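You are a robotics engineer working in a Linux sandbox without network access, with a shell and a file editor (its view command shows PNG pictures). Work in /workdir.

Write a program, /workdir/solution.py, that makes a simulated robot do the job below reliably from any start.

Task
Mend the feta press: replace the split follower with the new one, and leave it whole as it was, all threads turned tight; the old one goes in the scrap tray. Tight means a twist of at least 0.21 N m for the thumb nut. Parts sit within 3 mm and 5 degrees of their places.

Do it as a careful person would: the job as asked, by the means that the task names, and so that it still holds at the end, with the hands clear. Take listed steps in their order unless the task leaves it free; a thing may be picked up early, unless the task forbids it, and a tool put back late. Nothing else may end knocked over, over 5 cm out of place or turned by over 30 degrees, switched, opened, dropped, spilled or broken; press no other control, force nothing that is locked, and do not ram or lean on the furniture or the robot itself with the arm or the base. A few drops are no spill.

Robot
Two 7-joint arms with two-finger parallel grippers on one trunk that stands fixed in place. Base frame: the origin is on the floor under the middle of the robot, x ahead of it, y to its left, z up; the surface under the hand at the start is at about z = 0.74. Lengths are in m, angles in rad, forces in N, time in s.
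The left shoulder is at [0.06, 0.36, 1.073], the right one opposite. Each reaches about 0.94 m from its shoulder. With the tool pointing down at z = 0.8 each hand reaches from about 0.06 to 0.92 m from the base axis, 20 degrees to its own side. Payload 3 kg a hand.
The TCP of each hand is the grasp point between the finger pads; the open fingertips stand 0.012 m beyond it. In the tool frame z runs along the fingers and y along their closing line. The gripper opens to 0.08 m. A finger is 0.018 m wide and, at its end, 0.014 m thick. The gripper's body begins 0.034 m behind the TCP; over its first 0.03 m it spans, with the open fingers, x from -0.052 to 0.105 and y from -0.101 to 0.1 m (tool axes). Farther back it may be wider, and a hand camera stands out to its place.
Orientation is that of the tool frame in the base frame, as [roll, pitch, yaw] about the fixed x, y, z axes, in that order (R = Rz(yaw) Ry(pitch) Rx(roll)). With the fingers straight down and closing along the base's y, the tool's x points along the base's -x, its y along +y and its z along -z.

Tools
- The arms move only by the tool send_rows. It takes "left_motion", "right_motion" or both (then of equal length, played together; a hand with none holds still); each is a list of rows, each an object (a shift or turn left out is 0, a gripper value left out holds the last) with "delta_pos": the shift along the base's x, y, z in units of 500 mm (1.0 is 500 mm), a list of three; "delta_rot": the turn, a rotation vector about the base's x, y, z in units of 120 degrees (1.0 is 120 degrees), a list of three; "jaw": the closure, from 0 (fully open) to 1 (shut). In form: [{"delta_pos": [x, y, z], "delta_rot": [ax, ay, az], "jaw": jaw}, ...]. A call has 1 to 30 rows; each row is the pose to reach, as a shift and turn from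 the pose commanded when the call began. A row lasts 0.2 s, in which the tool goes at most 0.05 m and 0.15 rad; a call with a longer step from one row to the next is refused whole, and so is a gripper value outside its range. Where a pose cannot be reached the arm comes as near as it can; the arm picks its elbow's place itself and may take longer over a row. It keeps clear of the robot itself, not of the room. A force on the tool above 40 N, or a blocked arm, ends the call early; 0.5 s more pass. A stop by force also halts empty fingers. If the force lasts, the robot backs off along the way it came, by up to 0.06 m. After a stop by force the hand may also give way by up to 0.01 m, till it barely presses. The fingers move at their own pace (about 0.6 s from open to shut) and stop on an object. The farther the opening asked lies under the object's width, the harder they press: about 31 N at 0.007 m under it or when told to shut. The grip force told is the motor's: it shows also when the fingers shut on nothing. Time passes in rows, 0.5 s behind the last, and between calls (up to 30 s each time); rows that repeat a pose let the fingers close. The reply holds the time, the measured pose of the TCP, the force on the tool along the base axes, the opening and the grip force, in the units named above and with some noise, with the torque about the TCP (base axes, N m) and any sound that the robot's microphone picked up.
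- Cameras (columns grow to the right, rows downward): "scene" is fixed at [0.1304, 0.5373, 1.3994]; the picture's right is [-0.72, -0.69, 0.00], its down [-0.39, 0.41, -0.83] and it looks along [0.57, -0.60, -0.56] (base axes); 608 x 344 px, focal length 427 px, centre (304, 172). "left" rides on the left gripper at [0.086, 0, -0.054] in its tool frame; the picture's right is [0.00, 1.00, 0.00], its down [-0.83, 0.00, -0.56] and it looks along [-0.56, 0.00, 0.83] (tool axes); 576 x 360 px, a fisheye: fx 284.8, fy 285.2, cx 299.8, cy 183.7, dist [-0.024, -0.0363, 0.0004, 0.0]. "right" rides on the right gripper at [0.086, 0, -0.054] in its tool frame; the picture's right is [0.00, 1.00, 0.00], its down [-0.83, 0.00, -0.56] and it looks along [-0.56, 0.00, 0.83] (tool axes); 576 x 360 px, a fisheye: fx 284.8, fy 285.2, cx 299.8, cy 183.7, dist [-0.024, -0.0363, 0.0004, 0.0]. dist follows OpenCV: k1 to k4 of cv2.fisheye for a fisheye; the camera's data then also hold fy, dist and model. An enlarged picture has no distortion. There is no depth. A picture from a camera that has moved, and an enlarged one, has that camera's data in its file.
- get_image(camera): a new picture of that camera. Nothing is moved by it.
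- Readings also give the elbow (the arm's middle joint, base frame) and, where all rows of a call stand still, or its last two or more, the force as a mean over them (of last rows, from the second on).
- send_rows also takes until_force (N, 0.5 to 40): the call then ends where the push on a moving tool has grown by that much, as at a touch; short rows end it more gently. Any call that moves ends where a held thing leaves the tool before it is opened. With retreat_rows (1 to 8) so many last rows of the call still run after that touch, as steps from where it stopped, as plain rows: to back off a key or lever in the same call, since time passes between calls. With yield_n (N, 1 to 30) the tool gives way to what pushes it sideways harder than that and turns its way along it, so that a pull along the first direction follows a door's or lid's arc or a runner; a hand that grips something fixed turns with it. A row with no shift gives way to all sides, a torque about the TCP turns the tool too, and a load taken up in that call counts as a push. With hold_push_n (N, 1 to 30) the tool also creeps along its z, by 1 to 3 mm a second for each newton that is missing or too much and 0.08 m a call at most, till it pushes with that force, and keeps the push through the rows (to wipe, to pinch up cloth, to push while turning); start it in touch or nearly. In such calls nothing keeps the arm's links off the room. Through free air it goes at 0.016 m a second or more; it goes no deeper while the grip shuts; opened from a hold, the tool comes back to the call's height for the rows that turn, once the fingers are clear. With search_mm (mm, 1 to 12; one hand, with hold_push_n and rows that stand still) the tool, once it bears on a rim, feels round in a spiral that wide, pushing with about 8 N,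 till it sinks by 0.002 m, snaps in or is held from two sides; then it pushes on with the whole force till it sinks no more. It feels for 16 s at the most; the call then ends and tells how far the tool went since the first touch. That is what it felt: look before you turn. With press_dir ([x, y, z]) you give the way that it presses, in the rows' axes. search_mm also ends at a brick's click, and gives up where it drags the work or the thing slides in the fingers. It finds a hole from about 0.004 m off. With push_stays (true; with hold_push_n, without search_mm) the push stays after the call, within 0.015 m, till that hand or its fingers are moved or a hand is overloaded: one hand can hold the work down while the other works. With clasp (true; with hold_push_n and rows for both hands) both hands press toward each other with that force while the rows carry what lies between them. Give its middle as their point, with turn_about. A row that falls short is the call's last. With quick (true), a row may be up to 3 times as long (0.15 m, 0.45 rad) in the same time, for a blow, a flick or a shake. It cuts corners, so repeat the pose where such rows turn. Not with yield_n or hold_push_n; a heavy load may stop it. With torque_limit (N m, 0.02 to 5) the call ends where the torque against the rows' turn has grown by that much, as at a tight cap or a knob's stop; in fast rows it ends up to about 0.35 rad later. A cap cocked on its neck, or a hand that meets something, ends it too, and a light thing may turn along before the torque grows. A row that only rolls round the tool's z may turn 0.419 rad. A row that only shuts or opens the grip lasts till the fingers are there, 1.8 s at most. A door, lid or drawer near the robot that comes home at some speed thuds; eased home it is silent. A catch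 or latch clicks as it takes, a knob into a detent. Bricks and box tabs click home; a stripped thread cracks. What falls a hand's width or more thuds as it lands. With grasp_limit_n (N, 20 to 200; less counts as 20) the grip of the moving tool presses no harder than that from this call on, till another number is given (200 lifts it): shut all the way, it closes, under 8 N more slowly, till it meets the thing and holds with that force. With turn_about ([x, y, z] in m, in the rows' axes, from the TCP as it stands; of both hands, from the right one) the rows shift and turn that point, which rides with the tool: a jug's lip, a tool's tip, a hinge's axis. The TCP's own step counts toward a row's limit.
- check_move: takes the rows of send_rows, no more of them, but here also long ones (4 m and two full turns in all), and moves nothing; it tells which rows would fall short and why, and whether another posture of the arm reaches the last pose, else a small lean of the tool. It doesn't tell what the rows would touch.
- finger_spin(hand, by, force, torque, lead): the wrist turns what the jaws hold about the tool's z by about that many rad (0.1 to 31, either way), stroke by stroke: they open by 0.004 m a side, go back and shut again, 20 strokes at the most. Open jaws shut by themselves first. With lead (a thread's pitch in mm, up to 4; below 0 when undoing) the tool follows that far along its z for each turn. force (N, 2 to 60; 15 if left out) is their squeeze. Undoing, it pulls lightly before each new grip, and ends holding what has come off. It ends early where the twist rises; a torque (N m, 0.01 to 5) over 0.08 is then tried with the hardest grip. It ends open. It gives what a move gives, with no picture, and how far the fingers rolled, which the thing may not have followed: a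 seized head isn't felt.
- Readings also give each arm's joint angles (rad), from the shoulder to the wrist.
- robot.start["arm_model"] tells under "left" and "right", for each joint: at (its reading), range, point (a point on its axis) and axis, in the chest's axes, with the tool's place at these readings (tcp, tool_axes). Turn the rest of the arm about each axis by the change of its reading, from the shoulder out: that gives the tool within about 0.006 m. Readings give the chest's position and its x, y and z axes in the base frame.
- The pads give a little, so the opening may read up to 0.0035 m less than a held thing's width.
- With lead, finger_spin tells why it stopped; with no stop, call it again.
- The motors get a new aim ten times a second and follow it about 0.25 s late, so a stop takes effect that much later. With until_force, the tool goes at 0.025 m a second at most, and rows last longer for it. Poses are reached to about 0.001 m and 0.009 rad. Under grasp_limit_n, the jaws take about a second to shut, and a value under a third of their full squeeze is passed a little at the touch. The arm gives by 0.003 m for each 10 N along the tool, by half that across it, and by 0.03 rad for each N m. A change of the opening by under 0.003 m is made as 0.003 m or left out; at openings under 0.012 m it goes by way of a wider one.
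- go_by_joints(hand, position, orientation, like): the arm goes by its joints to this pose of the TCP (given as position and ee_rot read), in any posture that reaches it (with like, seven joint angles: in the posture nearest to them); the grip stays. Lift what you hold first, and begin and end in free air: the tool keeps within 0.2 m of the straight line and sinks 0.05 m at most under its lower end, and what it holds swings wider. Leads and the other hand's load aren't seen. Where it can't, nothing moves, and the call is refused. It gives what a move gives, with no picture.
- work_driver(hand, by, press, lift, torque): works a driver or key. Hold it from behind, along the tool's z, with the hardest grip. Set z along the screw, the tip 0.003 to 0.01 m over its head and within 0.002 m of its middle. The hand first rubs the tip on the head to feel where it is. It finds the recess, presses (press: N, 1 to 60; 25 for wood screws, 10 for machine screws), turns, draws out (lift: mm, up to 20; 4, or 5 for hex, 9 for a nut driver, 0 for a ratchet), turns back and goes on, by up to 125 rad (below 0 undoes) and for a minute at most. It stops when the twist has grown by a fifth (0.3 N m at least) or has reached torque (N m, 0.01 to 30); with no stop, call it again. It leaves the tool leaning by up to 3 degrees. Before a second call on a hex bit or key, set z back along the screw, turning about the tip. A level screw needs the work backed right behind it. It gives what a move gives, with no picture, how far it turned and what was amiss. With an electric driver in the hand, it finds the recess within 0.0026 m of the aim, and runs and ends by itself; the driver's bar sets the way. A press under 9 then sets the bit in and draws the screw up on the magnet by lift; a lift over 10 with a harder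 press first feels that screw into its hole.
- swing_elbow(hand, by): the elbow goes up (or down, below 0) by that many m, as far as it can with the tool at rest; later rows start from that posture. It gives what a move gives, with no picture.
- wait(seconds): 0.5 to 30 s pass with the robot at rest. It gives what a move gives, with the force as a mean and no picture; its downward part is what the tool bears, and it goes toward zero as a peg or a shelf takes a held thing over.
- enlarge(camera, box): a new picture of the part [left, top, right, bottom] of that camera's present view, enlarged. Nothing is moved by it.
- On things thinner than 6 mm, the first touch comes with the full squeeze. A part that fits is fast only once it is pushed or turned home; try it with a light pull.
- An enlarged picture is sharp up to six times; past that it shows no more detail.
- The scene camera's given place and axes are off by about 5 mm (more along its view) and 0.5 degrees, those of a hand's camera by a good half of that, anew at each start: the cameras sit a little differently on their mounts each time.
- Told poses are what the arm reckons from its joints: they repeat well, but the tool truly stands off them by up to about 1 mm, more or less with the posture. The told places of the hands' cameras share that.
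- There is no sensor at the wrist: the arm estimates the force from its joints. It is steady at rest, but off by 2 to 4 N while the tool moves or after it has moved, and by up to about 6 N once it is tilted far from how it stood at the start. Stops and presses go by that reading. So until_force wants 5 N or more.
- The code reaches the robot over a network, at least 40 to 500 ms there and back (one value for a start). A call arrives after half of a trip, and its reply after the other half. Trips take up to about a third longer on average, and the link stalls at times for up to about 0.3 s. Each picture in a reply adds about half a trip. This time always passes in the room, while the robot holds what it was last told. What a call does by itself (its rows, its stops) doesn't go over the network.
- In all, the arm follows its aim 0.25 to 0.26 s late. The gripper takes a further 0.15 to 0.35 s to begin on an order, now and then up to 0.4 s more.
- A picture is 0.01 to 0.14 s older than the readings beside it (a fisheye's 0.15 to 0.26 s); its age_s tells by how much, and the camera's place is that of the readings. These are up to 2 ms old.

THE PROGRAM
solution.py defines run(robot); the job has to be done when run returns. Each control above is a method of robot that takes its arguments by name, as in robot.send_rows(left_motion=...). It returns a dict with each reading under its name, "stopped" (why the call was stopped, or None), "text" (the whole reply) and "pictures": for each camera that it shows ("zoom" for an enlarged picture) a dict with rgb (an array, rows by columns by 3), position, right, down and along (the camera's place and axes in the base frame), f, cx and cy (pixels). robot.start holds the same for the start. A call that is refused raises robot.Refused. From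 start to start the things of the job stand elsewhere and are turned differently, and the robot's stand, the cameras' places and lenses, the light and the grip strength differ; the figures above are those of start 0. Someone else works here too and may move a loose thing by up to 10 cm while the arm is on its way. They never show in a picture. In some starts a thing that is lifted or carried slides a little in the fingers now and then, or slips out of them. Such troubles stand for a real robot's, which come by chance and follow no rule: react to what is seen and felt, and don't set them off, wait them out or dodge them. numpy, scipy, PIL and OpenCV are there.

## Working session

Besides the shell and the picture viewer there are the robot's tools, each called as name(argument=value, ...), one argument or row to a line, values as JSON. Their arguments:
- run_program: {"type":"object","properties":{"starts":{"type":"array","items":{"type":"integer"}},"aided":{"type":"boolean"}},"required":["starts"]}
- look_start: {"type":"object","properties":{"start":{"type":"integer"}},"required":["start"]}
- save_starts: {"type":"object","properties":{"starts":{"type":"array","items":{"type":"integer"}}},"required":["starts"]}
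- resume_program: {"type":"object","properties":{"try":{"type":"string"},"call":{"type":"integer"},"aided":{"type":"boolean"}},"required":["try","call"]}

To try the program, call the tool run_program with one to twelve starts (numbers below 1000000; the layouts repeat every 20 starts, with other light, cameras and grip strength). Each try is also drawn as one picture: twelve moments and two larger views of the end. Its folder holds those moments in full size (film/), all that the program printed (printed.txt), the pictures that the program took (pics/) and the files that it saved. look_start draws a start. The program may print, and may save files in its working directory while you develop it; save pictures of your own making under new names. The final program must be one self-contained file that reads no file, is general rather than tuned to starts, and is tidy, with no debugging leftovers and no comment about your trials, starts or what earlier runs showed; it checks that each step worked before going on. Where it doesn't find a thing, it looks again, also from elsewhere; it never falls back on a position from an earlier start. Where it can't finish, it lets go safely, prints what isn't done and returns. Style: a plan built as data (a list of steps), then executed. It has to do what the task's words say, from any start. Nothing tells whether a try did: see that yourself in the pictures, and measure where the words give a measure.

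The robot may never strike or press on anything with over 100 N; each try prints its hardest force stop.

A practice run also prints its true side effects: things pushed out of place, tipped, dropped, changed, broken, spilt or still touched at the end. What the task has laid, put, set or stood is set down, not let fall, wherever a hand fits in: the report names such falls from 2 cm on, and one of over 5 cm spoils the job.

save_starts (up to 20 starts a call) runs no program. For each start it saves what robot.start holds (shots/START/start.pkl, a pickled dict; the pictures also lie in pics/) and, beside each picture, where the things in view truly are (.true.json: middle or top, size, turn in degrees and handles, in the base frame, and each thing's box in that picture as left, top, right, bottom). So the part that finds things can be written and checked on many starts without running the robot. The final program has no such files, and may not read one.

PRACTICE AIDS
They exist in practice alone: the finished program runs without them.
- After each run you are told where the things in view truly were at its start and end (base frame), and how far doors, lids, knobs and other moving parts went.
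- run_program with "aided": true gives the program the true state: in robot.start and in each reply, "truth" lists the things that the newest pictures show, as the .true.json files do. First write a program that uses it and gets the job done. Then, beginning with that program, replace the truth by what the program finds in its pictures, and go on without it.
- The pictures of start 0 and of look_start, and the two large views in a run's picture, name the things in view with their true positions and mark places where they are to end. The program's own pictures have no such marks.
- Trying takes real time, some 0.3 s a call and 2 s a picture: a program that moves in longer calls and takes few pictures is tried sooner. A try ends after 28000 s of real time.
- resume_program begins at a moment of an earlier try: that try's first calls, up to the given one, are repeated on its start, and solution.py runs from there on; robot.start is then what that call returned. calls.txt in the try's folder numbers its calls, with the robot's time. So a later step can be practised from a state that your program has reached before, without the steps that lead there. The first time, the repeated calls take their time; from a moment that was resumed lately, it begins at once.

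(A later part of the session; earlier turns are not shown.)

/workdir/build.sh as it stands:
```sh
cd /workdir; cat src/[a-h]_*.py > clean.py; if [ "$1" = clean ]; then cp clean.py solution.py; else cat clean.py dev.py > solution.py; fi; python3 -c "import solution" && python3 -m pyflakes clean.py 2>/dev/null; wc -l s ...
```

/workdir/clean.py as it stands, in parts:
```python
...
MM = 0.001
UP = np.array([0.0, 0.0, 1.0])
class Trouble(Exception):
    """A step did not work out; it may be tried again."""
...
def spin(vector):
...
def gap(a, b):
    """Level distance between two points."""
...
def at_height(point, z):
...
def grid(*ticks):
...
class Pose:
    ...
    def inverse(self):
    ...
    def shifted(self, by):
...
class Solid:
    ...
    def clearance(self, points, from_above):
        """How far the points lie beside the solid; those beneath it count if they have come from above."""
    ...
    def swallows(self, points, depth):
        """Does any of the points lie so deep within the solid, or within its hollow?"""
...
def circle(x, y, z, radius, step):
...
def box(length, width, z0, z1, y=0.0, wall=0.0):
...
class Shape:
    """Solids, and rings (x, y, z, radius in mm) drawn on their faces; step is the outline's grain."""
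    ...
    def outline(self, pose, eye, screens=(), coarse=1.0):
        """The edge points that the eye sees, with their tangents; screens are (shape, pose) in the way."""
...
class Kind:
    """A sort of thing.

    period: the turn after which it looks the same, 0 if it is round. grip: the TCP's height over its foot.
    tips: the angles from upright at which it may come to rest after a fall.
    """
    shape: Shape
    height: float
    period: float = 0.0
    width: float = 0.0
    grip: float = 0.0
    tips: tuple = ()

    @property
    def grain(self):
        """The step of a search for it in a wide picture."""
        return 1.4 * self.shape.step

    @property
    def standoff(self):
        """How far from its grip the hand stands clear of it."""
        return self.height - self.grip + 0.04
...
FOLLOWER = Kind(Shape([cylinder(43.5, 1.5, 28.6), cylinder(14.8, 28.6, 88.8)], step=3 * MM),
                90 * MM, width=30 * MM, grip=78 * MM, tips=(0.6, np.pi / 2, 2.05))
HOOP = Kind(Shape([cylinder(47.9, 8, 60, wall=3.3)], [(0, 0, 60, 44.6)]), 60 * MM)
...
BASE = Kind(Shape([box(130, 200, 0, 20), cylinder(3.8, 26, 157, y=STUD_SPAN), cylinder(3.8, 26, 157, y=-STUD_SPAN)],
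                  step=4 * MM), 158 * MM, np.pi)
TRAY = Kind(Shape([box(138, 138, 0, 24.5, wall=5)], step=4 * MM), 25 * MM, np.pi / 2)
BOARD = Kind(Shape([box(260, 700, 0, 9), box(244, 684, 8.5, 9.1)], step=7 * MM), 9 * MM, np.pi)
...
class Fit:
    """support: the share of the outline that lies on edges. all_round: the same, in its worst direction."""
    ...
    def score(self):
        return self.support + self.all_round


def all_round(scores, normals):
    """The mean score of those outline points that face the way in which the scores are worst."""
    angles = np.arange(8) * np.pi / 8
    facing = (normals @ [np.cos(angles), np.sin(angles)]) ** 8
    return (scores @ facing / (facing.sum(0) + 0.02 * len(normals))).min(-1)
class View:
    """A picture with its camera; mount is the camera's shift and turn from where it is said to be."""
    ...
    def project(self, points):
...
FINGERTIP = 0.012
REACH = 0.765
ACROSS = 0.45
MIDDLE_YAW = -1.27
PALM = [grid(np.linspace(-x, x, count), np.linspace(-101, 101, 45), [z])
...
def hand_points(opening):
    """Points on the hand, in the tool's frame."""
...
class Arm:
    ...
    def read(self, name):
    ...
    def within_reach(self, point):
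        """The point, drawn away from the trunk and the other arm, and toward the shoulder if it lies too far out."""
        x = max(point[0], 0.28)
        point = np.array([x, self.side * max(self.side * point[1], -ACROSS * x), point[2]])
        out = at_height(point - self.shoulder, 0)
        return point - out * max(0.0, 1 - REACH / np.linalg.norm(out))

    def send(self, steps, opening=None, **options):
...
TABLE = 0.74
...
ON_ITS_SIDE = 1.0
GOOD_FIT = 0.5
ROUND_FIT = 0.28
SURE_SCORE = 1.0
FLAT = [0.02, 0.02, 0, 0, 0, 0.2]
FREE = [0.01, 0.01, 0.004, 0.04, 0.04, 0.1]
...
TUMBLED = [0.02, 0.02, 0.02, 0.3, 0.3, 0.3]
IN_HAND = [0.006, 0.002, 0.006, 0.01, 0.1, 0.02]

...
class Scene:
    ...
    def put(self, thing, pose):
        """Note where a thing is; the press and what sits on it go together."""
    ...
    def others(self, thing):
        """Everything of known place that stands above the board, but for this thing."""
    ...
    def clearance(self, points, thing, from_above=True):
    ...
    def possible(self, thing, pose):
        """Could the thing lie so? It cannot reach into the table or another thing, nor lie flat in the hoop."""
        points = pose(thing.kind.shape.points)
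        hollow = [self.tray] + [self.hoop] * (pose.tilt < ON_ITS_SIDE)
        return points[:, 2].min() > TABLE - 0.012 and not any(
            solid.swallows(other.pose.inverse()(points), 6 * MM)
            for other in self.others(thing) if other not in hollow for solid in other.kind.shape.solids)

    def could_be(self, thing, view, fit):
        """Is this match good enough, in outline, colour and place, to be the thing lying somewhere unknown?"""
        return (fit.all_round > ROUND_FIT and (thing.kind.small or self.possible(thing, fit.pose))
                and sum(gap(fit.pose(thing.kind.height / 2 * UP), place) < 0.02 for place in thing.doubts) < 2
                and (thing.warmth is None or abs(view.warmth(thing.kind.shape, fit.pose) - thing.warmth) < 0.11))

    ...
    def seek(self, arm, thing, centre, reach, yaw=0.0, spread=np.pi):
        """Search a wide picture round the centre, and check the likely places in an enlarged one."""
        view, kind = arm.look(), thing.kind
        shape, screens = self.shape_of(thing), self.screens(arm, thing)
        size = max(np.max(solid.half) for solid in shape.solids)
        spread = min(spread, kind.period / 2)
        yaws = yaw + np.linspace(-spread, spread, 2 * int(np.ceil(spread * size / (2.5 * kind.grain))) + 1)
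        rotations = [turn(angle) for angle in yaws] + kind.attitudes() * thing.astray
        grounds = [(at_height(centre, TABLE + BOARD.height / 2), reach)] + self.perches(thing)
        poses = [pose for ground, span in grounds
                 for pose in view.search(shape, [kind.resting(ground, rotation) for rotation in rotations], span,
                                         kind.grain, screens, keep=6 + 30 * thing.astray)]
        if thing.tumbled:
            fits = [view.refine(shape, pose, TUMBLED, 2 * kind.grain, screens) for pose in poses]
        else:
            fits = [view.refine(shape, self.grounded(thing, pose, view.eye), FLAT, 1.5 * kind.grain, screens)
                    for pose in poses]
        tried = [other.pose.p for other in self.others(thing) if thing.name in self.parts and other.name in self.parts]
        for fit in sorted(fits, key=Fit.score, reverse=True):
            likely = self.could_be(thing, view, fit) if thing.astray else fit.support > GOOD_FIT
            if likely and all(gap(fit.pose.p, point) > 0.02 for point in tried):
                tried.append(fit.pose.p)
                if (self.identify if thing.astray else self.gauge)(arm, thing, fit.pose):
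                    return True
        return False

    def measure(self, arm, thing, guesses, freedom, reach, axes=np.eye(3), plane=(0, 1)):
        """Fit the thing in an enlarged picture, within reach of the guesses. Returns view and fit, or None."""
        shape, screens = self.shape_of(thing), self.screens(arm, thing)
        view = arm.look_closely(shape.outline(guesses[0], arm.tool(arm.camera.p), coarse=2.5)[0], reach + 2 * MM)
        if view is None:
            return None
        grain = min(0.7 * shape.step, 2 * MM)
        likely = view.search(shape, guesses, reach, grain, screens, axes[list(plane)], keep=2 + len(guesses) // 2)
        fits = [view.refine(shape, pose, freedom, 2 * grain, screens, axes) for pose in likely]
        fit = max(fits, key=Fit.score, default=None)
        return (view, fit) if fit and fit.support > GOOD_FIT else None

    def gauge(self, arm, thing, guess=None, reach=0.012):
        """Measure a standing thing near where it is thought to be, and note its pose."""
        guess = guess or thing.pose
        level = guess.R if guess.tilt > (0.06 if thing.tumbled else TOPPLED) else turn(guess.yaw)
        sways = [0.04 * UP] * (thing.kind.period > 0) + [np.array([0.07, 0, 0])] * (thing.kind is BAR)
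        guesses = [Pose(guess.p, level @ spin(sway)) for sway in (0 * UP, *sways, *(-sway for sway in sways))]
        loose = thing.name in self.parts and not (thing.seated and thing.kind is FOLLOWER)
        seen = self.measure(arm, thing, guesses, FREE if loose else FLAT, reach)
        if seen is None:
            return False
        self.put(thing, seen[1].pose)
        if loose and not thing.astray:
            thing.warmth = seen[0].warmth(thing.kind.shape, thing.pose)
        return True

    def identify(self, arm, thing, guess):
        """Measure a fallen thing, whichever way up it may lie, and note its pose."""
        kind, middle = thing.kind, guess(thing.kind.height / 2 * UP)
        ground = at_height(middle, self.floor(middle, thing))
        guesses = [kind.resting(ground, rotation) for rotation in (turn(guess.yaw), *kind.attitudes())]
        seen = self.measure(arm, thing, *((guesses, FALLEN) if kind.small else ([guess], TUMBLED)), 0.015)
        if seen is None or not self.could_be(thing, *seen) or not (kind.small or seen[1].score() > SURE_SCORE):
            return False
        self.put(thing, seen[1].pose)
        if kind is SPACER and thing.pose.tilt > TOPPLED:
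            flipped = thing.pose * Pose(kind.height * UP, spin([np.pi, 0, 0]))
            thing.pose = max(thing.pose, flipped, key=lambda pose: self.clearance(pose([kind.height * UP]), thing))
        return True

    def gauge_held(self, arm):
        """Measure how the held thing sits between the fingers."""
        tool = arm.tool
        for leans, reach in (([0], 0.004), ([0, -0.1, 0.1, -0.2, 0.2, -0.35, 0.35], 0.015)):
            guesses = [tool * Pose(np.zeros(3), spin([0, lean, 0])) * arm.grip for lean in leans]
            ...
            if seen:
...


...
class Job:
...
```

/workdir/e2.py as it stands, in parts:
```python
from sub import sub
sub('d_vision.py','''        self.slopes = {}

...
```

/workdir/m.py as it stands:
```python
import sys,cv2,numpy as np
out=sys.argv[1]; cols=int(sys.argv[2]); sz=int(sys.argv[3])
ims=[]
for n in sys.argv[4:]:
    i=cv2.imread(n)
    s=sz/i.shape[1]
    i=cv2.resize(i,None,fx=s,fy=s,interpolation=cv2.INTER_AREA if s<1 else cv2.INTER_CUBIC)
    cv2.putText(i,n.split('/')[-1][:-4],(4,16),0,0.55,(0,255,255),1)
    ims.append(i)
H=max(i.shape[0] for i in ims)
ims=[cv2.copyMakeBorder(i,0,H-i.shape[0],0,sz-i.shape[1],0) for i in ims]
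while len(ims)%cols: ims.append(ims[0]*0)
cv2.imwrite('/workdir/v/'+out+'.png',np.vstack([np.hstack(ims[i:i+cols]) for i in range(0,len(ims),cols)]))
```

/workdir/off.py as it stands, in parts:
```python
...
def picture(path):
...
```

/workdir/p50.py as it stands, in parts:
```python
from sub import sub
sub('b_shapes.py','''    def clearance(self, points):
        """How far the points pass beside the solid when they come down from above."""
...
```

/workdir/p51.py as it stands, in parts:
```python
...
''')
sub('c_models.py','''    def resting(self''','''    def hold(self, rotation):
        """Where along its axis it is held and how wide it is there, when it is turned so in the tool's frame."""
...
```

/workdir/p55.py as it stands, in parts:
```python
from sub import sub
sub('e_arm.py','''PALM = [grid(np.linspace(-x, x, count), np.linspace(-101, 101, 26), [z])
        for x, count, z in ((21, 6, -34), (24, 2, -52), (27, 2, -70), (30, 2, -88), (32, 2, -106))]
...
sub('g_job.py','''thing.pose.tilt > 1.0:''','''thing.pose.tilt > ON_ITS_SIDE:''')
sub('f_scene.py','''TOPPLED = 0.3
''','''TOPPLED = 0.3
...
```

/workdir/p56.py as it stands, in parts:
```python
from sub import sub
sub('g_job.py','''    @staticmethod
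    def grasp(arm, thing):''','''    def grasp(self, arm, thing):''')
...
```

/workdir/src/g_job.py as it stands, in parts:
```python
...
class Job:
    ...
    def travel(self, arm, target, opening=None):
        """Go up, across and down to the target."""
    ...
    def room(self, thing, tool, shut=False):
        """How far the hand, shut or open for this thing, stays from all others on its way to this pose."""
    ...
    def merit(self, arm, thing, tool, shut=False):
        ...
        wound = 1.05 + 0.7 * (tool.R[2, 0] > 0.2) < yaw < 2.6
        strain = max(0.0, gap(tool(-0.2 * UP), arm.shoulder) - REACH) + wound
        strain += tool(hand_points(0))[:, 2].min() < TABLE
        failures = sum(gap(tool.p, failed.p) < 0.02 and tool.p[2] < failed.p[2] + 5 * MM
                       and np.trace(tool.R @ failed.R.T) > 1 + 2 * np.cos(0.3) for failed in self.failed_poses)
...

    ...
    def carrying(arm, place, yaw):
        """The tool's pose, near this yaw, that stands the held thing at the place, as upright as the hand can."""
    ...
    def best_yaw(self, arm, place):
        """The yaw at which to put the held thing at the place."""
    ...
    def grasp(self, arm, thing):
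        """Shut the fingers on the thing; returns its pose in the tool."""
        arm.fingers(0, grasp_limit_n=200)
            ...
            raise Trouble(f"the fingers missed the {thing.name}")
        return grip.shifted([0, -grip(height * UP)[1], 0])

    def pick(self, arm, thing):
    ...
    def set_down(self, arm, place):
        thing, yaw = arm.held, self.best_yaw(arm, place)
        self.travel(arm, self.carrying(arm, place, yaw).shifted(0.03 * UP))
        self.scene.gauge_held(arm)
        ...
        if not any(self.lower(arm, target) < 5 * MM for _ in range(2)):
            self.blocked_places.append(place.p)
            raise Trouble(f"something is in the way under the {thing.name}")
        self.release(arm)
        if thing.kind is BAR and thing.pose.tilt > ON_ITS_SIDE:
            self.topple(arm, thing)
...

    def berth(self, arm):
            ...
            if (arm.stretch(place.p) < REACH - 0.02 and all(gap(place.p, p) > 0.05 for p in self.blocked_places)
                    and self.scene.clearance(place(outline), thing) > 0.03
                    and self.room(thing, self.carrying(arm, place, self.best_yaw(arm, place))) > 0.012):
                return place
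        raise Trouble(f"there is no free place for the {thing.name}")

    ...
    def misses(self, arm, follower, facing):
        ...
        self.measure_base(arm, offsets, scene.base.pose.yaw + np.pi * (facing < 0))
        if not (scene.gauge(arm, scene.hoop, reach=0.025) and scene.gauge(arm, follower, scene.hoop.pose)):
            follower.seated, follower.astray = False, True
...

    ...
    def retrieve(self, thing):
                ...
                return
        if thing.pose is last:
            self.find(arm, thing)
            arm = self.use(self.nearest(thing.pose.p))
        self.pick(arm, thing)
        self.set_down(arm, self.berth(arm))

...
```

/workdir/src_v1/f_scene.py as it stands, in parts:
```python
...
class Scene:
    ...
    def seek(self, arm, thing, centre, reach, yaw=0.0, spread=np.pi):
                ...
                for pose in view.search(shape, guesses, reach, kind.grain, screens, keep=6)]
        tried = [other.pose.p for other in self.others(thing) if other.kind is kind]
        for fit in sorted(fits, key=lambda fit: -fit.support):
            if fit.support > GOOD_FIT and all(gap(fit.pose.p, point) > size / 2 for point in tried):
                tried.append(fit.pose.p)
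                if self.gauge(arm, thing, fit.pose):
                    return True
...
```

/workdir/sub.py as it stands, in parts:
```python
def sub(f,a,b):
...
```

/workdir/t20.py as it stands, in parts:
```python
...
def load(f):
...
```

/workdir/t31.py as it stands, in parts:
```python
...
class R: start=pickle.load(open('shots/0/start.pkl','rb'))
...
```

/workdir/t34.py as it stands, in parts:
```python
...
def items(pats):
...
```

```bash
cd /workdir && python3 - <<'E'
import pickle,glob,numpy as np,scipy
from scipy.spatial.transform import Rotation as R
print(scipy.__version__)
s=pickle.load(open(glob.glob('shots/*/start.pkl')[0],'rb')); m=s['arm_model']['right']
for k in m: print(k,np.round(m[k],3).tolist())
P=np.array(m['point']);A=np.array(m['axis'])
for q in (2.6,2.7,2.8,2.9,3.0):
    w=P[3]+R.from_rotvec(A[3]*(q-m['at'][3])).apply(P[5]-P[3]); print(q,np.linalg.norm(w-P[1]))
E
cat >> t34.py <<'E'
E
sed -i 's/^    test(.old.,TRAY.shape)$//; s/^    test(.old free z.*$//; s/^    test(.inner.*$//; s/for s,z0,z1 in \[.*\]: test/for s,z0,z1 in [(136,1,23),(136,2,24),(135,1,24),(137,1,23),(137,2,24),(138,1,23.5),(136,0,22)]: test/' t34.py; python3 t34.py; grep -h "GAUGE.*scrap_tray" runs/01[789]*/log.txt runs/024*/log.txt | grep -v " 00._" | awk '{print $5}' | tr '/' ' ' | sort -k2 -n | head -12
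```

```text
1.16.1
at [0.199, -0.09, 0.089, 2.126, 0.009, 1.105, 0.284]
range [[-2.862, 2.862], [-1.728, 1.728], [-2.862, 2.862], [0.105, 3.037], [-2.862, 2.862], [-0.576, 3.124], [-3.648, 2.077]]
point [[0.06, -0.36, 0.0], [0.06, -0.36, 0.0], [0.032, -0.366, 0.315], [0.111, -0.342, 0.322], [0.476, -0.235, 0.223], [0.476, -0.235, 0.223], [0.56, -0.21, 0.116]]
axis [[0.0, 0.0, 1.0], [-0.198, 0.98, 0.0], [-0.088, -0.018, 0.996], [-0.284, 0.959, -0.008], [0.858, 0.25, -0.449], [-0.28, 0.96, -0.0], [0.0, 0.0, -1.0]]
58
(136, 1, 23) min 0.44 p10 0.57 med 0.75 | 0.25 0.52
(136, 2, 24) min 0.42 p10 0.58 med 0.75 | 0.22 0.51
(135, 1, 24) min 0.38 p10 0.57 med 0.70 | 0.21 0.47
(137, 1, 23) min 0.53 p10 0.62 med 0.74 | 0.22 0.50
(137, 2, 24) min 0.49 p10 0.61 med 0.73 | 0.24 0.48
(138, 1, 23.5) min 0.55 p10 0.66 med 0.73 | 0.26 0.46
(136, 0, 22) min 0.51 p10 0.56 med 0.72 | 0.24 0.45
0.58 0.23
0.62 0.35
0.63 0.35
0.66 0.35
0.66 0.36
0.62 0.37
0.64 0.37
0.64 0.37
0.67 0.38
0.69 0.38
0.62 0.39
0.63 0.39Traceback (most recent call last):
  File "<stdin>", line 5, in <module>
    return _wrapfunc(a, 'round', decimals=decimals, out=out)
    return _wrapit(obj, method, *args, **kwds)
    result = getattr(arr, method)(*args, **kwds)
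numpy._core._exceptions._UFuncOutputCastingError: Cannot cast ufunc 'multiply' output from dtype('float64') to dtype('bool') with casting rule 'same_kind'
```

```bash
cd /workdir && cp -r src src_v8 && cat > p57.py <<'E'
from sub import sub
# ---- thresholds per kind, tray model
sub('b_shapes.py','''    tips: the angles from upright at which it may come to rest after a fall.
''','''    tips: the angles from upright at which it may come to rest after a fall.
    support: the least share of its outline that must lie on edges; lower for things of little contrast.
''')
sub('b_shapes.py','''    tips: tuple = ()
''','''    tips: tuple = ()
    support: float = 0.5
''')
sub('c_models.py','tips=(0.6, np.pi / 2, 2.05))','tips=(0.6, np.pi / 2, 2.05), support=0.4)')
sub('c_models.py','TRAY = Kind(Shape([box(138, 138, 0, 24.5, wall=5)], step=4 * MM), 25 * MM, np.pi / 2)','TRAY = Kind(Shape([box(138, 138, 1, 23.5, wall=5)], step=4 * MM), 25 * MM, np.pi / 2, support=0.44)')
sub('d_vision.py','''        return self.support + self.all_round
''','''        return self.support + self.all_round

    @property
    def sure(self):
        """It is better than a chance match on straight edges or on a drawing."""
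        return self.all_round > 0.39 and self.score() > 1.0
''')
sub('f_scene.py','GOOD_FIT = 0.5\n','')
sub('f_scene.py','SURE_SCORE = 1.0\n','')
sub('f_scene.py','return (view, fit) if fit and fit.support > GOOD_FIT else None','return (view, fit) if fit and fit.support > thing.kind.support else None')
sub('f_scene.py','''        points = pose(thing.kind.shape.points)
        hollow = [self.tray] + [self.hoop] * (pose.tilt < ON_ITS_SIDE)
        return points[:, 2].min() > TABLE - 0.012 and not any(
            solid.swallows(other.pose.inverse()(points), 6 * MM)
            for other in self.others(thing) if other not in hollow for solid in other.kind.shape.solids)
''','''        if thing.kind.small:
            middle = pose(thing.kind.height / 2 * UP)
            return all(np.linalg.norm(middle - other.middle) > 0.015 for other in self.others(thing) if other.kind.small)
        points = pose(thing.kind.shape.points)
        hollow = [self.tray] + [self.hoop] * (thing.kind is FOLLOWER and pose.tilt < ON_ITS_SIDE)
        return points[:, 2].min() > TABLE - 0.012 and not any(
            solid.swallows(other.pose.inverse()(points), 6 * MM)
            for other in self.others(thing) if other not in hollow for solid in other.kind.shape.solids)
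''')
sub('f_scene.py','(fit.all_round > ROUND_FIT and (thing.kind.small or self.possible(thing, fit.pose))','(fit.all_round > ROUND_FIT and self.possible(thing, fit.pose)')
sub('f_scene.py','''        tried = [other.pose.p for other in self.others(thing) if thing.name in self.parts and other.name in self.parts]
        for fit in sorted(fits, key=Fit.score, reverse=True):
            likely = self.could_be(thing, view, fit) if thing.astray else fit.support > GOOD_FIT
''','''        tried = [other.pose.p for other in self.others(thing) if other.kind is kind]
        for fit in sorted(fits, key=Fit.score, reverse=True):
            likely = (self.could_be(thing, view, fit) if thing.astray
                      else fit.support > kind.support and self.possible(thing, fit.pose))
''')
sub('f_scene.py','''        guess = guess or thing.pose
''','''        guess, in_hoop = guess or thing.pose, thing.seated and thing.kind is FOLLOWER
        if in_hoop:
            if not self.gauge(arm, self.hoop, reach=0.025):
                return False
            guess = self.hoop.pose
''')
sub('f_scene.py','loose = thing.name in self.parts and not (thing.seated and thing.kind is FOLLOWER)','loose = thing.name in self.parts and not in_hoop')
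sub('f_scene.py','if seen is None or not self.could_be(thing, *seen) or not (kind.small or seen[1].score() > SURE_SCORE):','if not (seen and seen[1].sure and self.could_be(thing, *seen)):')
sub('g_job.py','if not (scene.gauge(arm, scene.hoop, reach=0.025) and scene.gauge(arm, follower, scene.hoop.pose)):','if not scene.gauge(arm, follower):')
# ---- reach near the shoulder
sub('e_arm.py','REACH = 0.765\n','REACH = 0.765\nCRAMPED = 0.305\n')
sub('e_arm.py','''        """The point, drawn away from the trunk and the other arm, and toward the shoulder if it lies too far out."""''','''        """The point, drawn away from the trunk and the other arm, and to a workable distance from the shoulder."""''')
sub('e_arm.py','''        out = at_height(point - self.shoulder, 0)
        return point - out * max(0.0, 1 - REACH / np.linalg.norm(out))
''','''        out = gap(point, self.shoulder)
        return point + at_height(point - self.shoulder, 0) * (np.clip(out, CRAMPED, REACH) / out - 1)

    def overreach(self, tool):
        """By how much the wrist would be too far from the shoulder, or too near it, with the tool at this pose."""
        out = gap(tool(-0.2 * UP), self.shoulder)
        return max(0.0, out - REACH, CRAMPED - out)
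''')
sub('g_job.py','''        strain = max(0.0, gap(tool(-0.2 * UP), arm.shoulder) - REACH) + wound
        strain += tool(hand_points(0))[:, 2].min() < TABLE
''','''        strain = arm.overreach(tool) + wound + (tool(hand_points(0))[:, 2].min() < TABLE)
''')
sub('g_job.py','''                    and self.scene.clearance(place(outline), thing) > 0.03
                    and self.room(thing, self.carrying(arm, place, self.best_yaw(arm, place))) > 0.012):
                return place
''','''                    and self.scene.clearance(place(outline), thing) > 0.03):
                tool = self.carrying(arm, place, self.best_yaw(arm, place))
                if self.room(thing, tool) > 0.012 and not arm.overreach(tool):
                    return place
''')
sub('g_job.py','''        thing, yaw = arm.held, self.best_yaw(arm, place)
        self.travel(''','''        """Stand the held thing at the place; the place counts as blocked until the thing has got there."""
        thing, yaw = arm.held, self.best_yaw(arm, place)
        self.blocked_places.append(place.p)
        self.travel(''')
sub('g_job.py','''            self.blocked_places.append(place.p)
            raise Trouble(f"something is in the way under the {thing.name}")
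''','''            raise Trouble(f"something is in the way under the {thing.name}")
        self.blocked_places.pop()
''')
# ---- the pads square the part
sub('g_job.py','''        """Shut the fingers on the thing; returns its pose in the tool."""''','''        """Shut the fingers on the thing; returns its pose in the tool, centred and squared by the pads."""''')
sub('g_job.py','''        return grip.shifted([0, -grip(height * UP)[1], 0])
''','''        axis = grip.R[:, 2]
        squared = axis * ([0, 1, 0] if abs(axis[1]) > 0.7 else [1, 0, 1] if abs(axis[1]) > 0.03 else 1)
        rotation = Rotation.align_vectors(squared, axis)[0].as_matrix() @ grip.R
        return Pose(grip(height * UP) * [1, 0, 1] - height * rotation[:, 2], rotation)
''')
# ---- parts caught on the studs
sub('f_scene.py','''    def gauge_held(self, arm):''','''    def snagged(self, arm, thing):
        """Look whether a fallen part hangs cocked on the tips of the studs, and note its pose."""
        tips = self.base.pose(at_height(thing.seat, BASE.height))
        sways = grid([-0.4, 0, 0.4] if thing.kind.small else [-0.12, 0, 0.12], [-0.6, -0.3, 0, 0.3, 0.6], [0])
        guesses = [Pose(tips - 3 * MM * UP, self.base.pose.R @ spin(sway)) for sway in sways]
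        seen = thing.kind is not FOLLOWER and self.measure(arm, thing, guesses, SNAGGED, 0.012)
        if not (seen and seen[1].sure and self.could_be(thing, *seen)):
            return False
        self.put(thing, seen[1].pose)
        return True

    def gauge_held(self, arm):''')
sub('f_scene.py','IN_HAND = [','SNAGGED = [0.01, 0.01, 0.004, 0.2, 0.2, 0.1]\nIN_HAND = [')
sub('g_job.py','''                return
        if thing.pose is last:
''','''                return
            if thing.pose is last:
                scene.snagged(arm, thing)
        if thing.pose is last:
''')
E
PYTHONPATH=. python3 p57.py && sh build.sh && awk 'length>120' clean.py; cat t31.py | head -30; cat off.py | head -40
```

```text
import pickle,sys,time,numpy as np
from clean import *
class R: start=pickle.load(open('shots/0/start.pkl','rb'))
L=[((.648,-.005),(.636,-.04,-10),(.687,.25),(.684,-.253)),((.59,.069),(.55,.136,1),(.632,.324),(.574,-.155)),((.624,.043),(.651,.048,-10),(.649,.3),(.633,-.145)),
   ((.595,-.086),(.58,-.038,17),(.628,.169),(.572,-.277)),((.599,-.038),(.604,-.05,20),(.636,.218),(.56,-.232)),((.677,-.021),(.689,.029,-5),(.70,.235),(.678,-.21))]
rng=np.random.default_rng(int(sys.argv[1]))
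for k in range(int(sys.argv[2])):
    b,p,t,f=L[k%6]; j=Job(R); sc=j.scene
    sc.board.pose=Pose(np.array([*b,.74])); sc.put(sc.base,Pose(np.array([p[0],p[1],.749]),turn(np.radians(p[2])))); sc.tray.pose=Pose(np.array([*t,.749])); sc.parts['new follower'].pose=Pose(np.array([*f,.749]))
    side=rng.choice(['left','right']); kind=rng.choice(['nut','spacer']); th=sc.parts[f'{side} {kind}']
    if kind=='spacer':
        for n in SIDES: sc.parts[n+' nut'].seated=False; sc.parts[n+' nut'].pose=Pose(np.array([.35,.3*SIDES[n],.74]))
    th.seated=False; th.astray=th.fell=True
    while True:
        q=np.array([rng.uniform(-.11,.09),SIDES[side]*rng.uniform(0,.14),.03]); w=sc.base.pose(q); tip=rng.choice([0,np.pi,np.pi,.95] if kind=='nut' else [0,np.pi/2,np.pi/2])
        pose=th.kind.resting(at_height(w,sc.floor(w,th)),turn(rng.uniform(0,7))@spin([0,tip,0]))
        pts=pose(th.kind.shape.points); pts=pts[pts[:,2]>pts[:,2].min()+.002]
        if sc.clearance(pts,th,False)>0: break
    th.pose=pose
    if kind=='spacer' and tip:
        fl=th.pose*Pose(.02*UP,spin([np.pi,0,0])); th.pose=max(th.pose,fl,key=lambda pose: sc.clearance(pose([.02*UP]),th))
    arm=j.nearest(w); t0=time.time(); at=j.best_grip(arm,th); tool=j.grip_pose(th,*at)
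    print(k%6,side,kind,'tip %.1f'%tip,np.round(q[:2]*1000).astype(int),'z',round(sc.floor(w,th)*1000),arm.hand[0],np.round(at*[arm.side,1,1000,1000],2),'room %.1f merit %.2f'%(1000*j.room(th,tool),j.merit(arm,th,tool)),'%.1fs'%(time.time()-t0),'BAD'*bool(j.room(th,tool)<.0005),flush=True)
import glob,re,json,os,numpy as np,cv2
from clean import *
def picture(path):
    d=json.load(open(path[:-4]+'.json')); d['rgb']=cv2.imread(path)[:,:,::-1].copy(); return d
def gauges(pattern,runs='runs/01[3-9]*'):
    "yields (run, name, view, logged pose, true offset)"
    for f in sorted(glob.glob(runs+'/log.txt')):
        run=os.path.dirname(f); mount={'l':np.zeros(6),'r':np.zeros(6)}; n=0
        zooms=dict(zip([int(c.split()[0]) for c in open(run+'/calls.txt') if c.strip().endswith('enlarge')],sorted(glob.glob(run+'/pics/*_zoom.png'),key=lambda p:int(os.path.basename(p).split('_')[0]))))
        for l in open(f):
            m=re.search(r'MOUNT (\w)\w+ (\[.*?\])',l)
            if m: mount[m[1]]=np.array(eval(m[2]))/1000
            m=re.search(r' #(\d+) ',l)
            if m: n=int(m[1])
            m=re.search(r'GAUGE (\d+_(\w)_\S+) (OK|FAIL) (\S+) \S+ (\[.*?\]) d (\[.*?\]) yaw (\S+) tilt (\S+)',l)
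            if m:
                later=[k for k in zooms if k>n]
                if not later: continue
                n=min(later)
                if re.search(pattern,m[1]):
                    t=re.search(r'TRUE d(\[.*?\])',l); p=np.array(eval(m[5]))/1000
                    yield run,m[1],View(picture(zooms[n]),mount[m[2]]),Pose(p,turn(np.radians(float(m[7])))),(p-np.array(eval(t[1]))/1000 if t else None),m[4]Traceback (most recent call last):
  File "/workdir/p57.py", line 3, in <module>
    sub('b_shapes.py','''    tips: the angles from upright at which it may come to rest after a fall.
    ~~~^^^^^^^^^^^^^^^^^^^^^^^^^^^^^^^^^^^^^^^^^^^^^^^^^^^^^^^^^^^^^^^^^^^^^^^^^^^^^^^^^^^^^^^^^^^^^^
    ''','''    tips: the angles from upright at which it may come to rest after a fall.
    ^^^^^^^^^^^^^^^^^^^^^^^^^^^^^^^^^^^^^^^^^^^^^^^^^^^^^^^^^^^^^^^^^^^^^^^^^^^^^^^^^^^
        support: the least share of its outline that must lie on edges; lower for things of little contrast.
        ^^^^^^^^^^^^^^^^^^^^^^^^^^^^^^^^^^^^^^^^^^^^^^^^^^^^^^^^^^^^^^^^^^^^^^^^^^^^^^^^^^^^^^^^^^^^^^^^^^^^
    ''')
    ^^^^
  File "/workdir/sub.py", line 2, in sub
    f='/workdir/src/'+f; s=open(f).read(); assert s.count(a)==1,(f,s.count(a),a); open(f,'w').write(s.replace(a,b))
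                                                  ^^^^^^^^^^^^^
AssertionError: ('/workdir/src/b_shapes.py', 0, '    tips: the angles from upright at which it may come to rest after a fall.\n')
```

```bash
cd /workdir && cat > sub.py <<'E'
import glob
def sub(_,a,b):
    hits=[(f,open(f).read().count(a)) for f in glob.glob('/workdir/src/*.py')]; hits=[h for h in hits if h[1]]
    assert len(hits)==1 and hits[0][1]==1,(hits,a); f=hits[0][0]; s=open(f).read(); open(f,'w').write(s.replace(a,b))
E
PYTHONPATH=. python3 p57.py && sh build.sh && awk 'length>120' clean.py
cat > t36.py <<'E'
import pickle,glob,sys,re,time,numpy as np
from clean import *
import clean
class R: start=pickle.load(open('shots/0/start.pkl','rb'))
def load(f):
    d=pickle.load(open(f,'rb')); j=Job(R); sc=j.scene
    allt={t.name:t for t in [sc.board,sc.base,sc.tray,sc.hoop,*sc.studs.values(),*sc.parts.values()]}
    for n,(p,Rm,s) in d['things'].items(): allt[n].pose=Pose(p,Rm); allt[n].seated=s
    v=View(d['pic'],d['mount'])
    class A:
        held=None; opening=d['opening']; tool=Pose(*d['tool']); camera=tool.inverse()*v.camera
        def look(s): return v
        def look_closely(s,*a): return v
    return d,sc,A(),allt[d['thing']],v
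def show(v,shape,pose,name):
    im=v.picture['rgb'][:,:,::-1].copy()
    for u in v.project(shape.outline(pose,v.eye)[0]): cv2.circle(im,tuple(np.clip(u*16,-1e6,1e6).astype(int).tolist()),18,(0,0,255),-1,cv2.LINE_AA,4)
    cv2.imwrite(name,im)
if __name__=='__main__':
  me=Scene.measure
  def m(s,arm,thing,*a,**k):
    r=me(s,arm,thing,*a,**k); print('    ',thing.name,r and '%.2f/%.2f tilt %.0f %s'%(r[1].support,r[1].all_round,np.degrees(r[1].pose.tilt),np.round(r[1].pose(thing.kind.height/2*UP)*1000)),end=''); m.last=r; return r
  Scene.measure=m
  for f in sorted(glob.glob('runs/024*/*_l_split_follower.pkl')+glob.glob('runs/018*/*_split_follower.pkl')+glob.glob('runs/024*/*_r_split_follower.pkl')):
    d,sc,arm,th,v=load(f)
    if th.seated: print(f,end=''); print(' ',sc.gauge(arm,th))
  for f in ['runs/024_start139/102_r_crossbar.pkl','runs/024_start139/103_r_seek_crossbar.pkl','runs/024_start142/103_l_left_spacer.pkl']:
    d,sc,arm,th,v=load(f); th.seated=False; th.astray=True; t=time.time(); print(f,end=''); print(' ',sc.snagged(arm,th),time.time()-t)
    if m.last: show(v,th.kind.shape,m.last[1].pose,'v/s_'+f.split('/')[-1][:-4]+'.jpg')
E
python3 t36.py; python3 m.py a 3 600 runs/024_start139/102*.jpg runs/024_start139/104*.jpg runs/024_start142/103*.jpg v/s_*.jpg
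```

```text
1724 solution.py
            return all(np.linalg.norm(middle - other.middle) > 0.015 for other in self.others(thing) if other.kind.small)
runs/018_start45/078_l_split_follower.pkl     hoop 0.96/0.88 tilt 0 [576. -41. 799.]     split follower 0.63/0.33 tilt 0 [576. -42. 814.]  True
runs/018_start45/079_l_split_follower.pkl     hoop 0.86/0.72 tilt 0 [576. -41. 799.]     split follower 0.66/0.42 tilt 0 [576. -42. 814.]  True
runs/018_start45/080_l_split_follower.pkl     hoop 0.94/0.81 tilt 0 [576. -41. 799.]     split follower 0.62/0.37 tilt 0 [576. -42. 814.]  True
runs/018_start58/075_l_split_follower.pkl     hoop 0.96/0.88 tilt 0 [633.  33. 799.]     split follower 0.66/0.33 tilt 0 [633.  33. 814.]  True
runs/024_start144/113_l_split_follower.pkl     hoop 0.90/0.75 tilt 0 [619.  11. 799.]     split follower 0.55/0.36 tilt 0 [619.  11. 814.]  True
runs/024_start144/114_l_split_follower.pkl     hoop 0.93/0.61 tilt 0 [619.  11. 799.]     split follower 0.58/0.38 tilt 0 [619.  11. 814.]  True
runs/024_start144/115_l_split_follower.pkl     hoop 0.96/0.88 tilt 0 [619.  11. 799.]     split follower 0.56/0.40 tilt 0 [620.  11. 814.]  True
runs/024_start144/116_l_split_follower.pkl     hoop 0.91/0.75 tilt 0 [619.  11. 799.]     split follower 0.59/0.33 tilt 0 [619.  11. 814.]  True
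runs/024_start144/119_l_split_follower.pkl     hoop 0.97/0.89 tilt 0 [619.  11. 799.]     split follower 0.60/0.36 tilt 0 [619.  11. 814.]  True
runs/024_start144/121_l_split_follower.pkl     hoop 0.95/0.80 tilt 0 [620.  11. 799.]     split follower 0.60/0.34 tilt 0 [619.  11. 814.]  True
runs/024_start145/099_l_split_follower.pkl     hoop 0.96/0.88 tilt 0 [576. -42. 799.]     split follower 0.62/0.46 tilt 0 [576. -42. 814.]  True
runs/024_start145/100_l_split_follower.pkl     hoop 0.96/0.89 tilt 0 [576. -42. 799.]     split follower 0.69/0.47 tilt 0 [576. -42. 814.]  True
runs/024_start145/101_l_split_follower.pkl     hoop 0.92/0.80 tilt 0 [576. -42. 799.]     split follower 0.54/0.29 tilt 0 [575. -42. 814.]  True
runs/024_start145/105_l_split_follower.pkl     hoop 0.96/0.89 tilt 0 [576. -42. 799.]     split follower 0.57/0.42 tilt 0 [577. -43. 814.]  True
runs/024_start145/106_l_split_follower.pkl     hoop 0.93/0.79 tilt 0 [576. -42. 799.]     split follower 0.47/0.28 tilt 0 [577. -43. 814.]  True
runs/024_start145/110_l_split_follower.pkl     hoop 0.96/0.88 tilt 0 [576. -42. 799.]     split follower 0.58/0.41 tilt 0 [577. -42. 814.]  True
runs/024_start145/111_l_split_follower.pkl     hoop 0.93/0.79 tilt 0 [576. -42. 799.]     split follower 0.53/0.28 tilt 0 [576. -42. 814.]  True
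runs/024_start139/102_r_crossbar.pkl     crossbar 0.93/0.79 tilt 37 [652. -74. 909.]  True 0.2527883052825928
runs/024_start139/103_r_seek_crossbar.pkl     crossbar 0.89/0.74 tilt 36 [651. -74. 909.]  True 0.23526358604431152
runs/024_start142/103_l_left_spacer.pkl     left spacer 0.93/0.84 tilt 27 [698.  98. 911.]  True 0.24312424659729004
```

View /workdir/v/a.png

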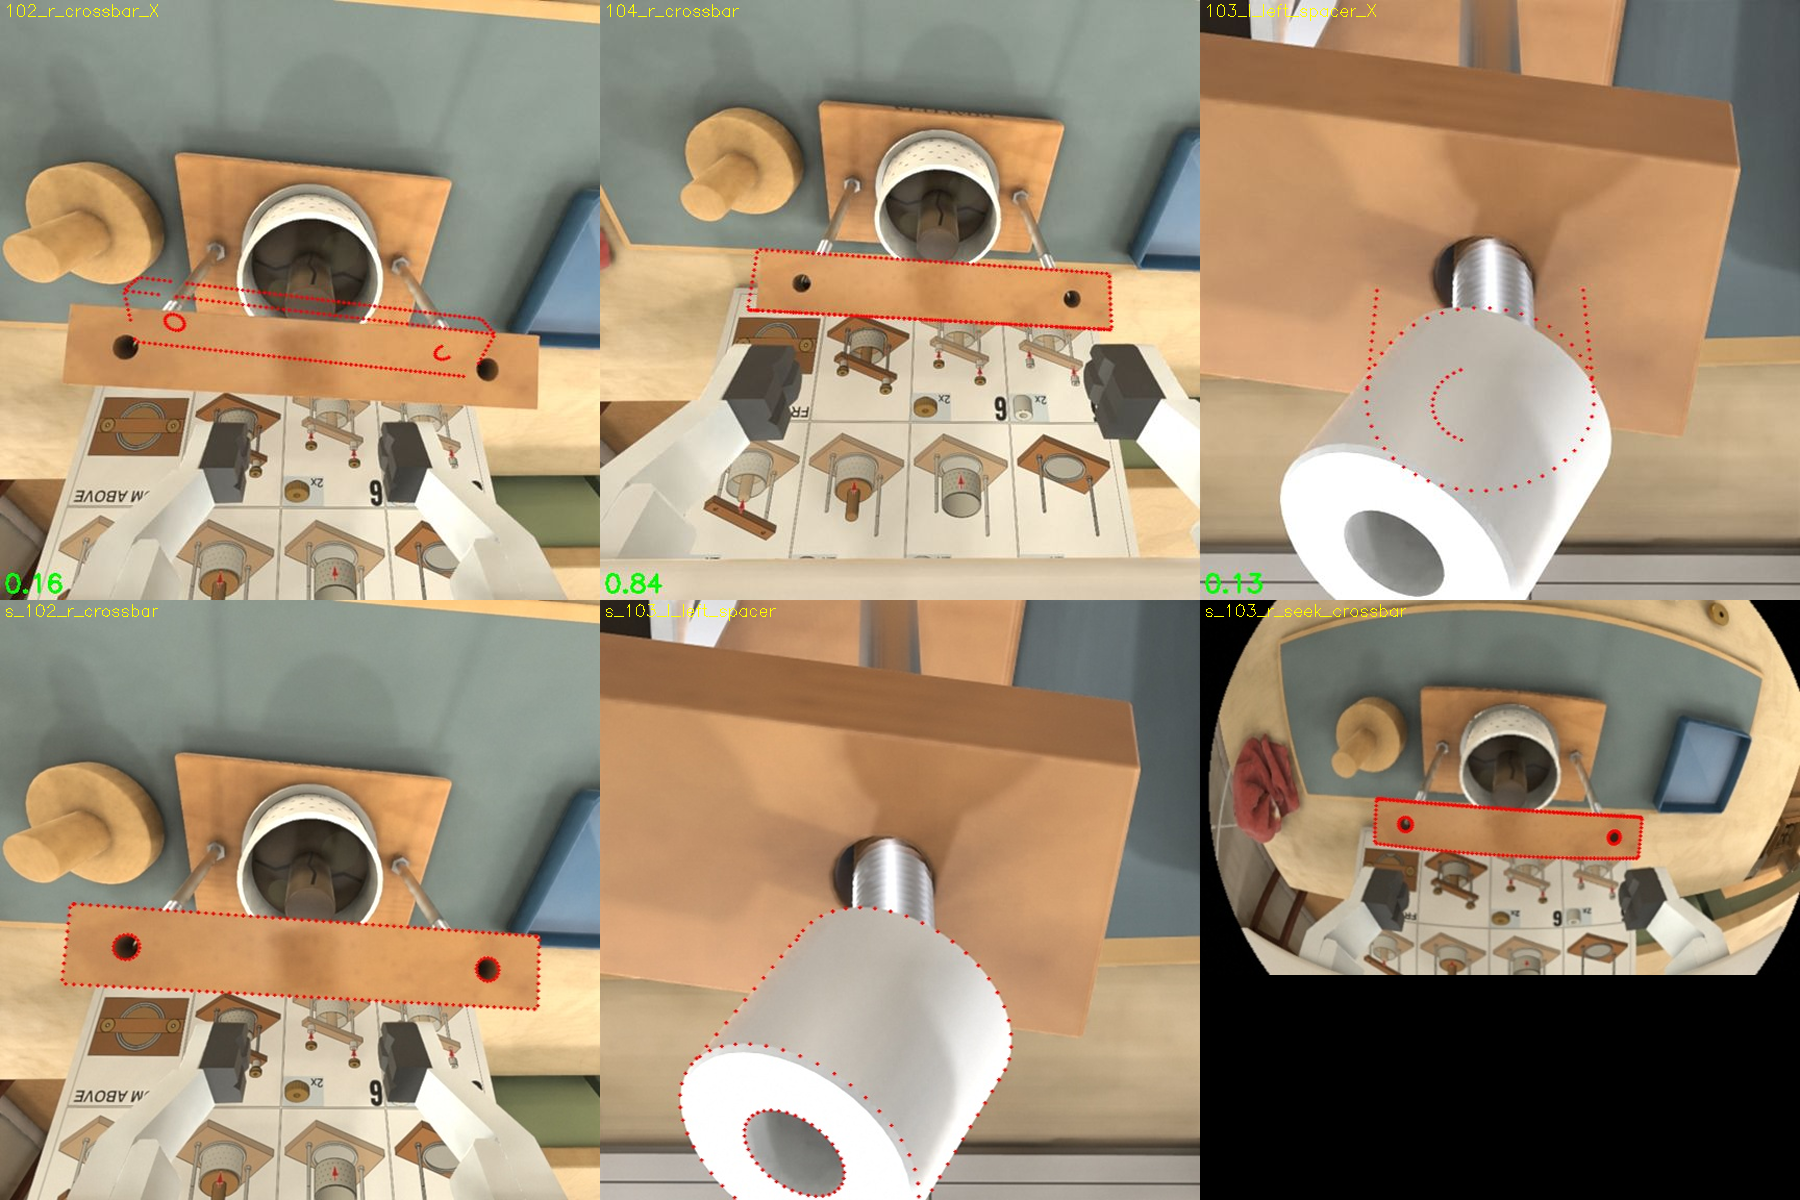

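```bash
cd /workdir && cat > p58.py <<'E'
from sub import sub
sub('','''        return (self.height / 2, self.height) if abs(rotation[1, 2]) > 0.7 else (self.grip, self.width)
''','''        across = abs(rotation[1, 2])
        return self.height / 2 if across > 0.4 else self.grip, self.height if across > 0.7 else self.width
''')
sub('','''            middle = pose(thing.kind.height / 2 * UP)
            return all(np.linalg.norm(middle - other.middle) > 0.015 for other in self.others(thing) if other.kind.small)
''','''            return all(np.linalg.norm(pose(thing.kind.height / 2 * UP) - other.middle) > 0.015
                       for other in self.others(thing) if other.kind.small)
''')
E
PYTHONPATH=. python3 p58.py && sh build.sh && awk 'length>120' clean.py
cat > t37.py <<'E'
from t36 import *
import ast
n=0
for D in sorted(glob.glob('runs/01[79]*')+glob.glob('runs/024*')):
    L=open(D+'/log.txt').read().split('\n')
    for k,l in enumerate(L):
        if 'STEP recover' in l:
            g=[x for x in L[k+1:k+6] if 'GAUGE' in x or 'SEEK' in x][:1]
            if g and 'FAIL' in g[0] and 'follower' not in g[0] and 'grip' not in g[0]:
                f=D+'/'+g[0].split()[2]+'.pkl'
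                d,sc,arm,th,v=load(f); th.seated=False; th.astray=True; n+=1
                if sc.snagged(arm,th): print(f,th.pose.tilt,g[0][-45:])
print(n)
E
cat > t38.py <<'E'
from t36 import *
import ast
for f in sorted(glob.glob('runs/01[6789]*/0[01]?_?_seek_*.pkl')+glob.glob('runs/024*/0[01]?_?_seek_*.pkl')):
    if 'board' in f or 'press' in f: continue
    d,sc,arm,th,v=load(f); was=th.pose; th.pose=None
    ok=sc.seek(arm,th,d['centre'],(0.13,0.35) if th is sc.tray else (0.15,0.35),sc.board.pose.yaw)
    if not ok or was is None or gap(was.p,th.pose.p)>0.01: print(f,ok,was and np.round(was.p*1000),ok and np.round(th.pose.p*1000),flush=True)
print('done')
E
(python3 t37.py > o1.txt 2>&1 &) ; timeout 400 python3 t38.py; cat o1.txt
```

```text
1725 solution.py
runs/024_start138/005_l_seek_scrap_tray.pkl True [641.  61. 749.] [677. 244. 749.]
runs/024_start141/005_l_seek_scrap_tray.pkl True None [631. 327. 749.]
done
runs/024_start139/102_r_crossbar.pkl 0.6513340509266109 .7 tilt 0.2  TRUE d[12.1, 1.1, -42.2] tilt 37
runs/024_start139/159_r_crossbar.pkl 0.6515718318351291 .7 tilt 0.3  TRUE d[11.7, 0.7, -42.1] tilt 37
runs/024_start139/215_r_crossbar.pkl 0.6462740755831706 .6 tilt 3.7  TRUE d[12.1, 5.3, -41.2] tilt 37
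runs/024_start139/216_r_crossbar.pkl 0.6505982099817715 9.0 tilt 3.8  TRUE d[8.0, 7.8, -42.7] tilt 37
runs/024_start139/217_r_crossbar.pkl 0.6476107898017219 8.7 tilt 3.8  TRUE d[7.9, 7.5, -43.6] tilt 37
runs/024_start139/218_r_crossbar.pkl 0.6462228296412935 .7 tilt 3.6  TRUE d[12.0, 5.3, -41.2] tilt 37
runs/024_start139/219_r_crossbar.pkl 0.6536115743521889 .2 tilt 3.9  TRUE d[12.9, 5.8, -41.7] tilt 37
runs/024_start139/220_r_crossbar.pkl 0.6431022069161576 8.7 tilt 3.8  TRUE d[7.6, 7.8, -42.9] tilt 37
runs/024_start142/103_l_left_spacer.pkl 0.4660604918867073 4.4 tilt 0.2  TRUE d[6.5, 2.2, -28.1] tilt 27
108
```

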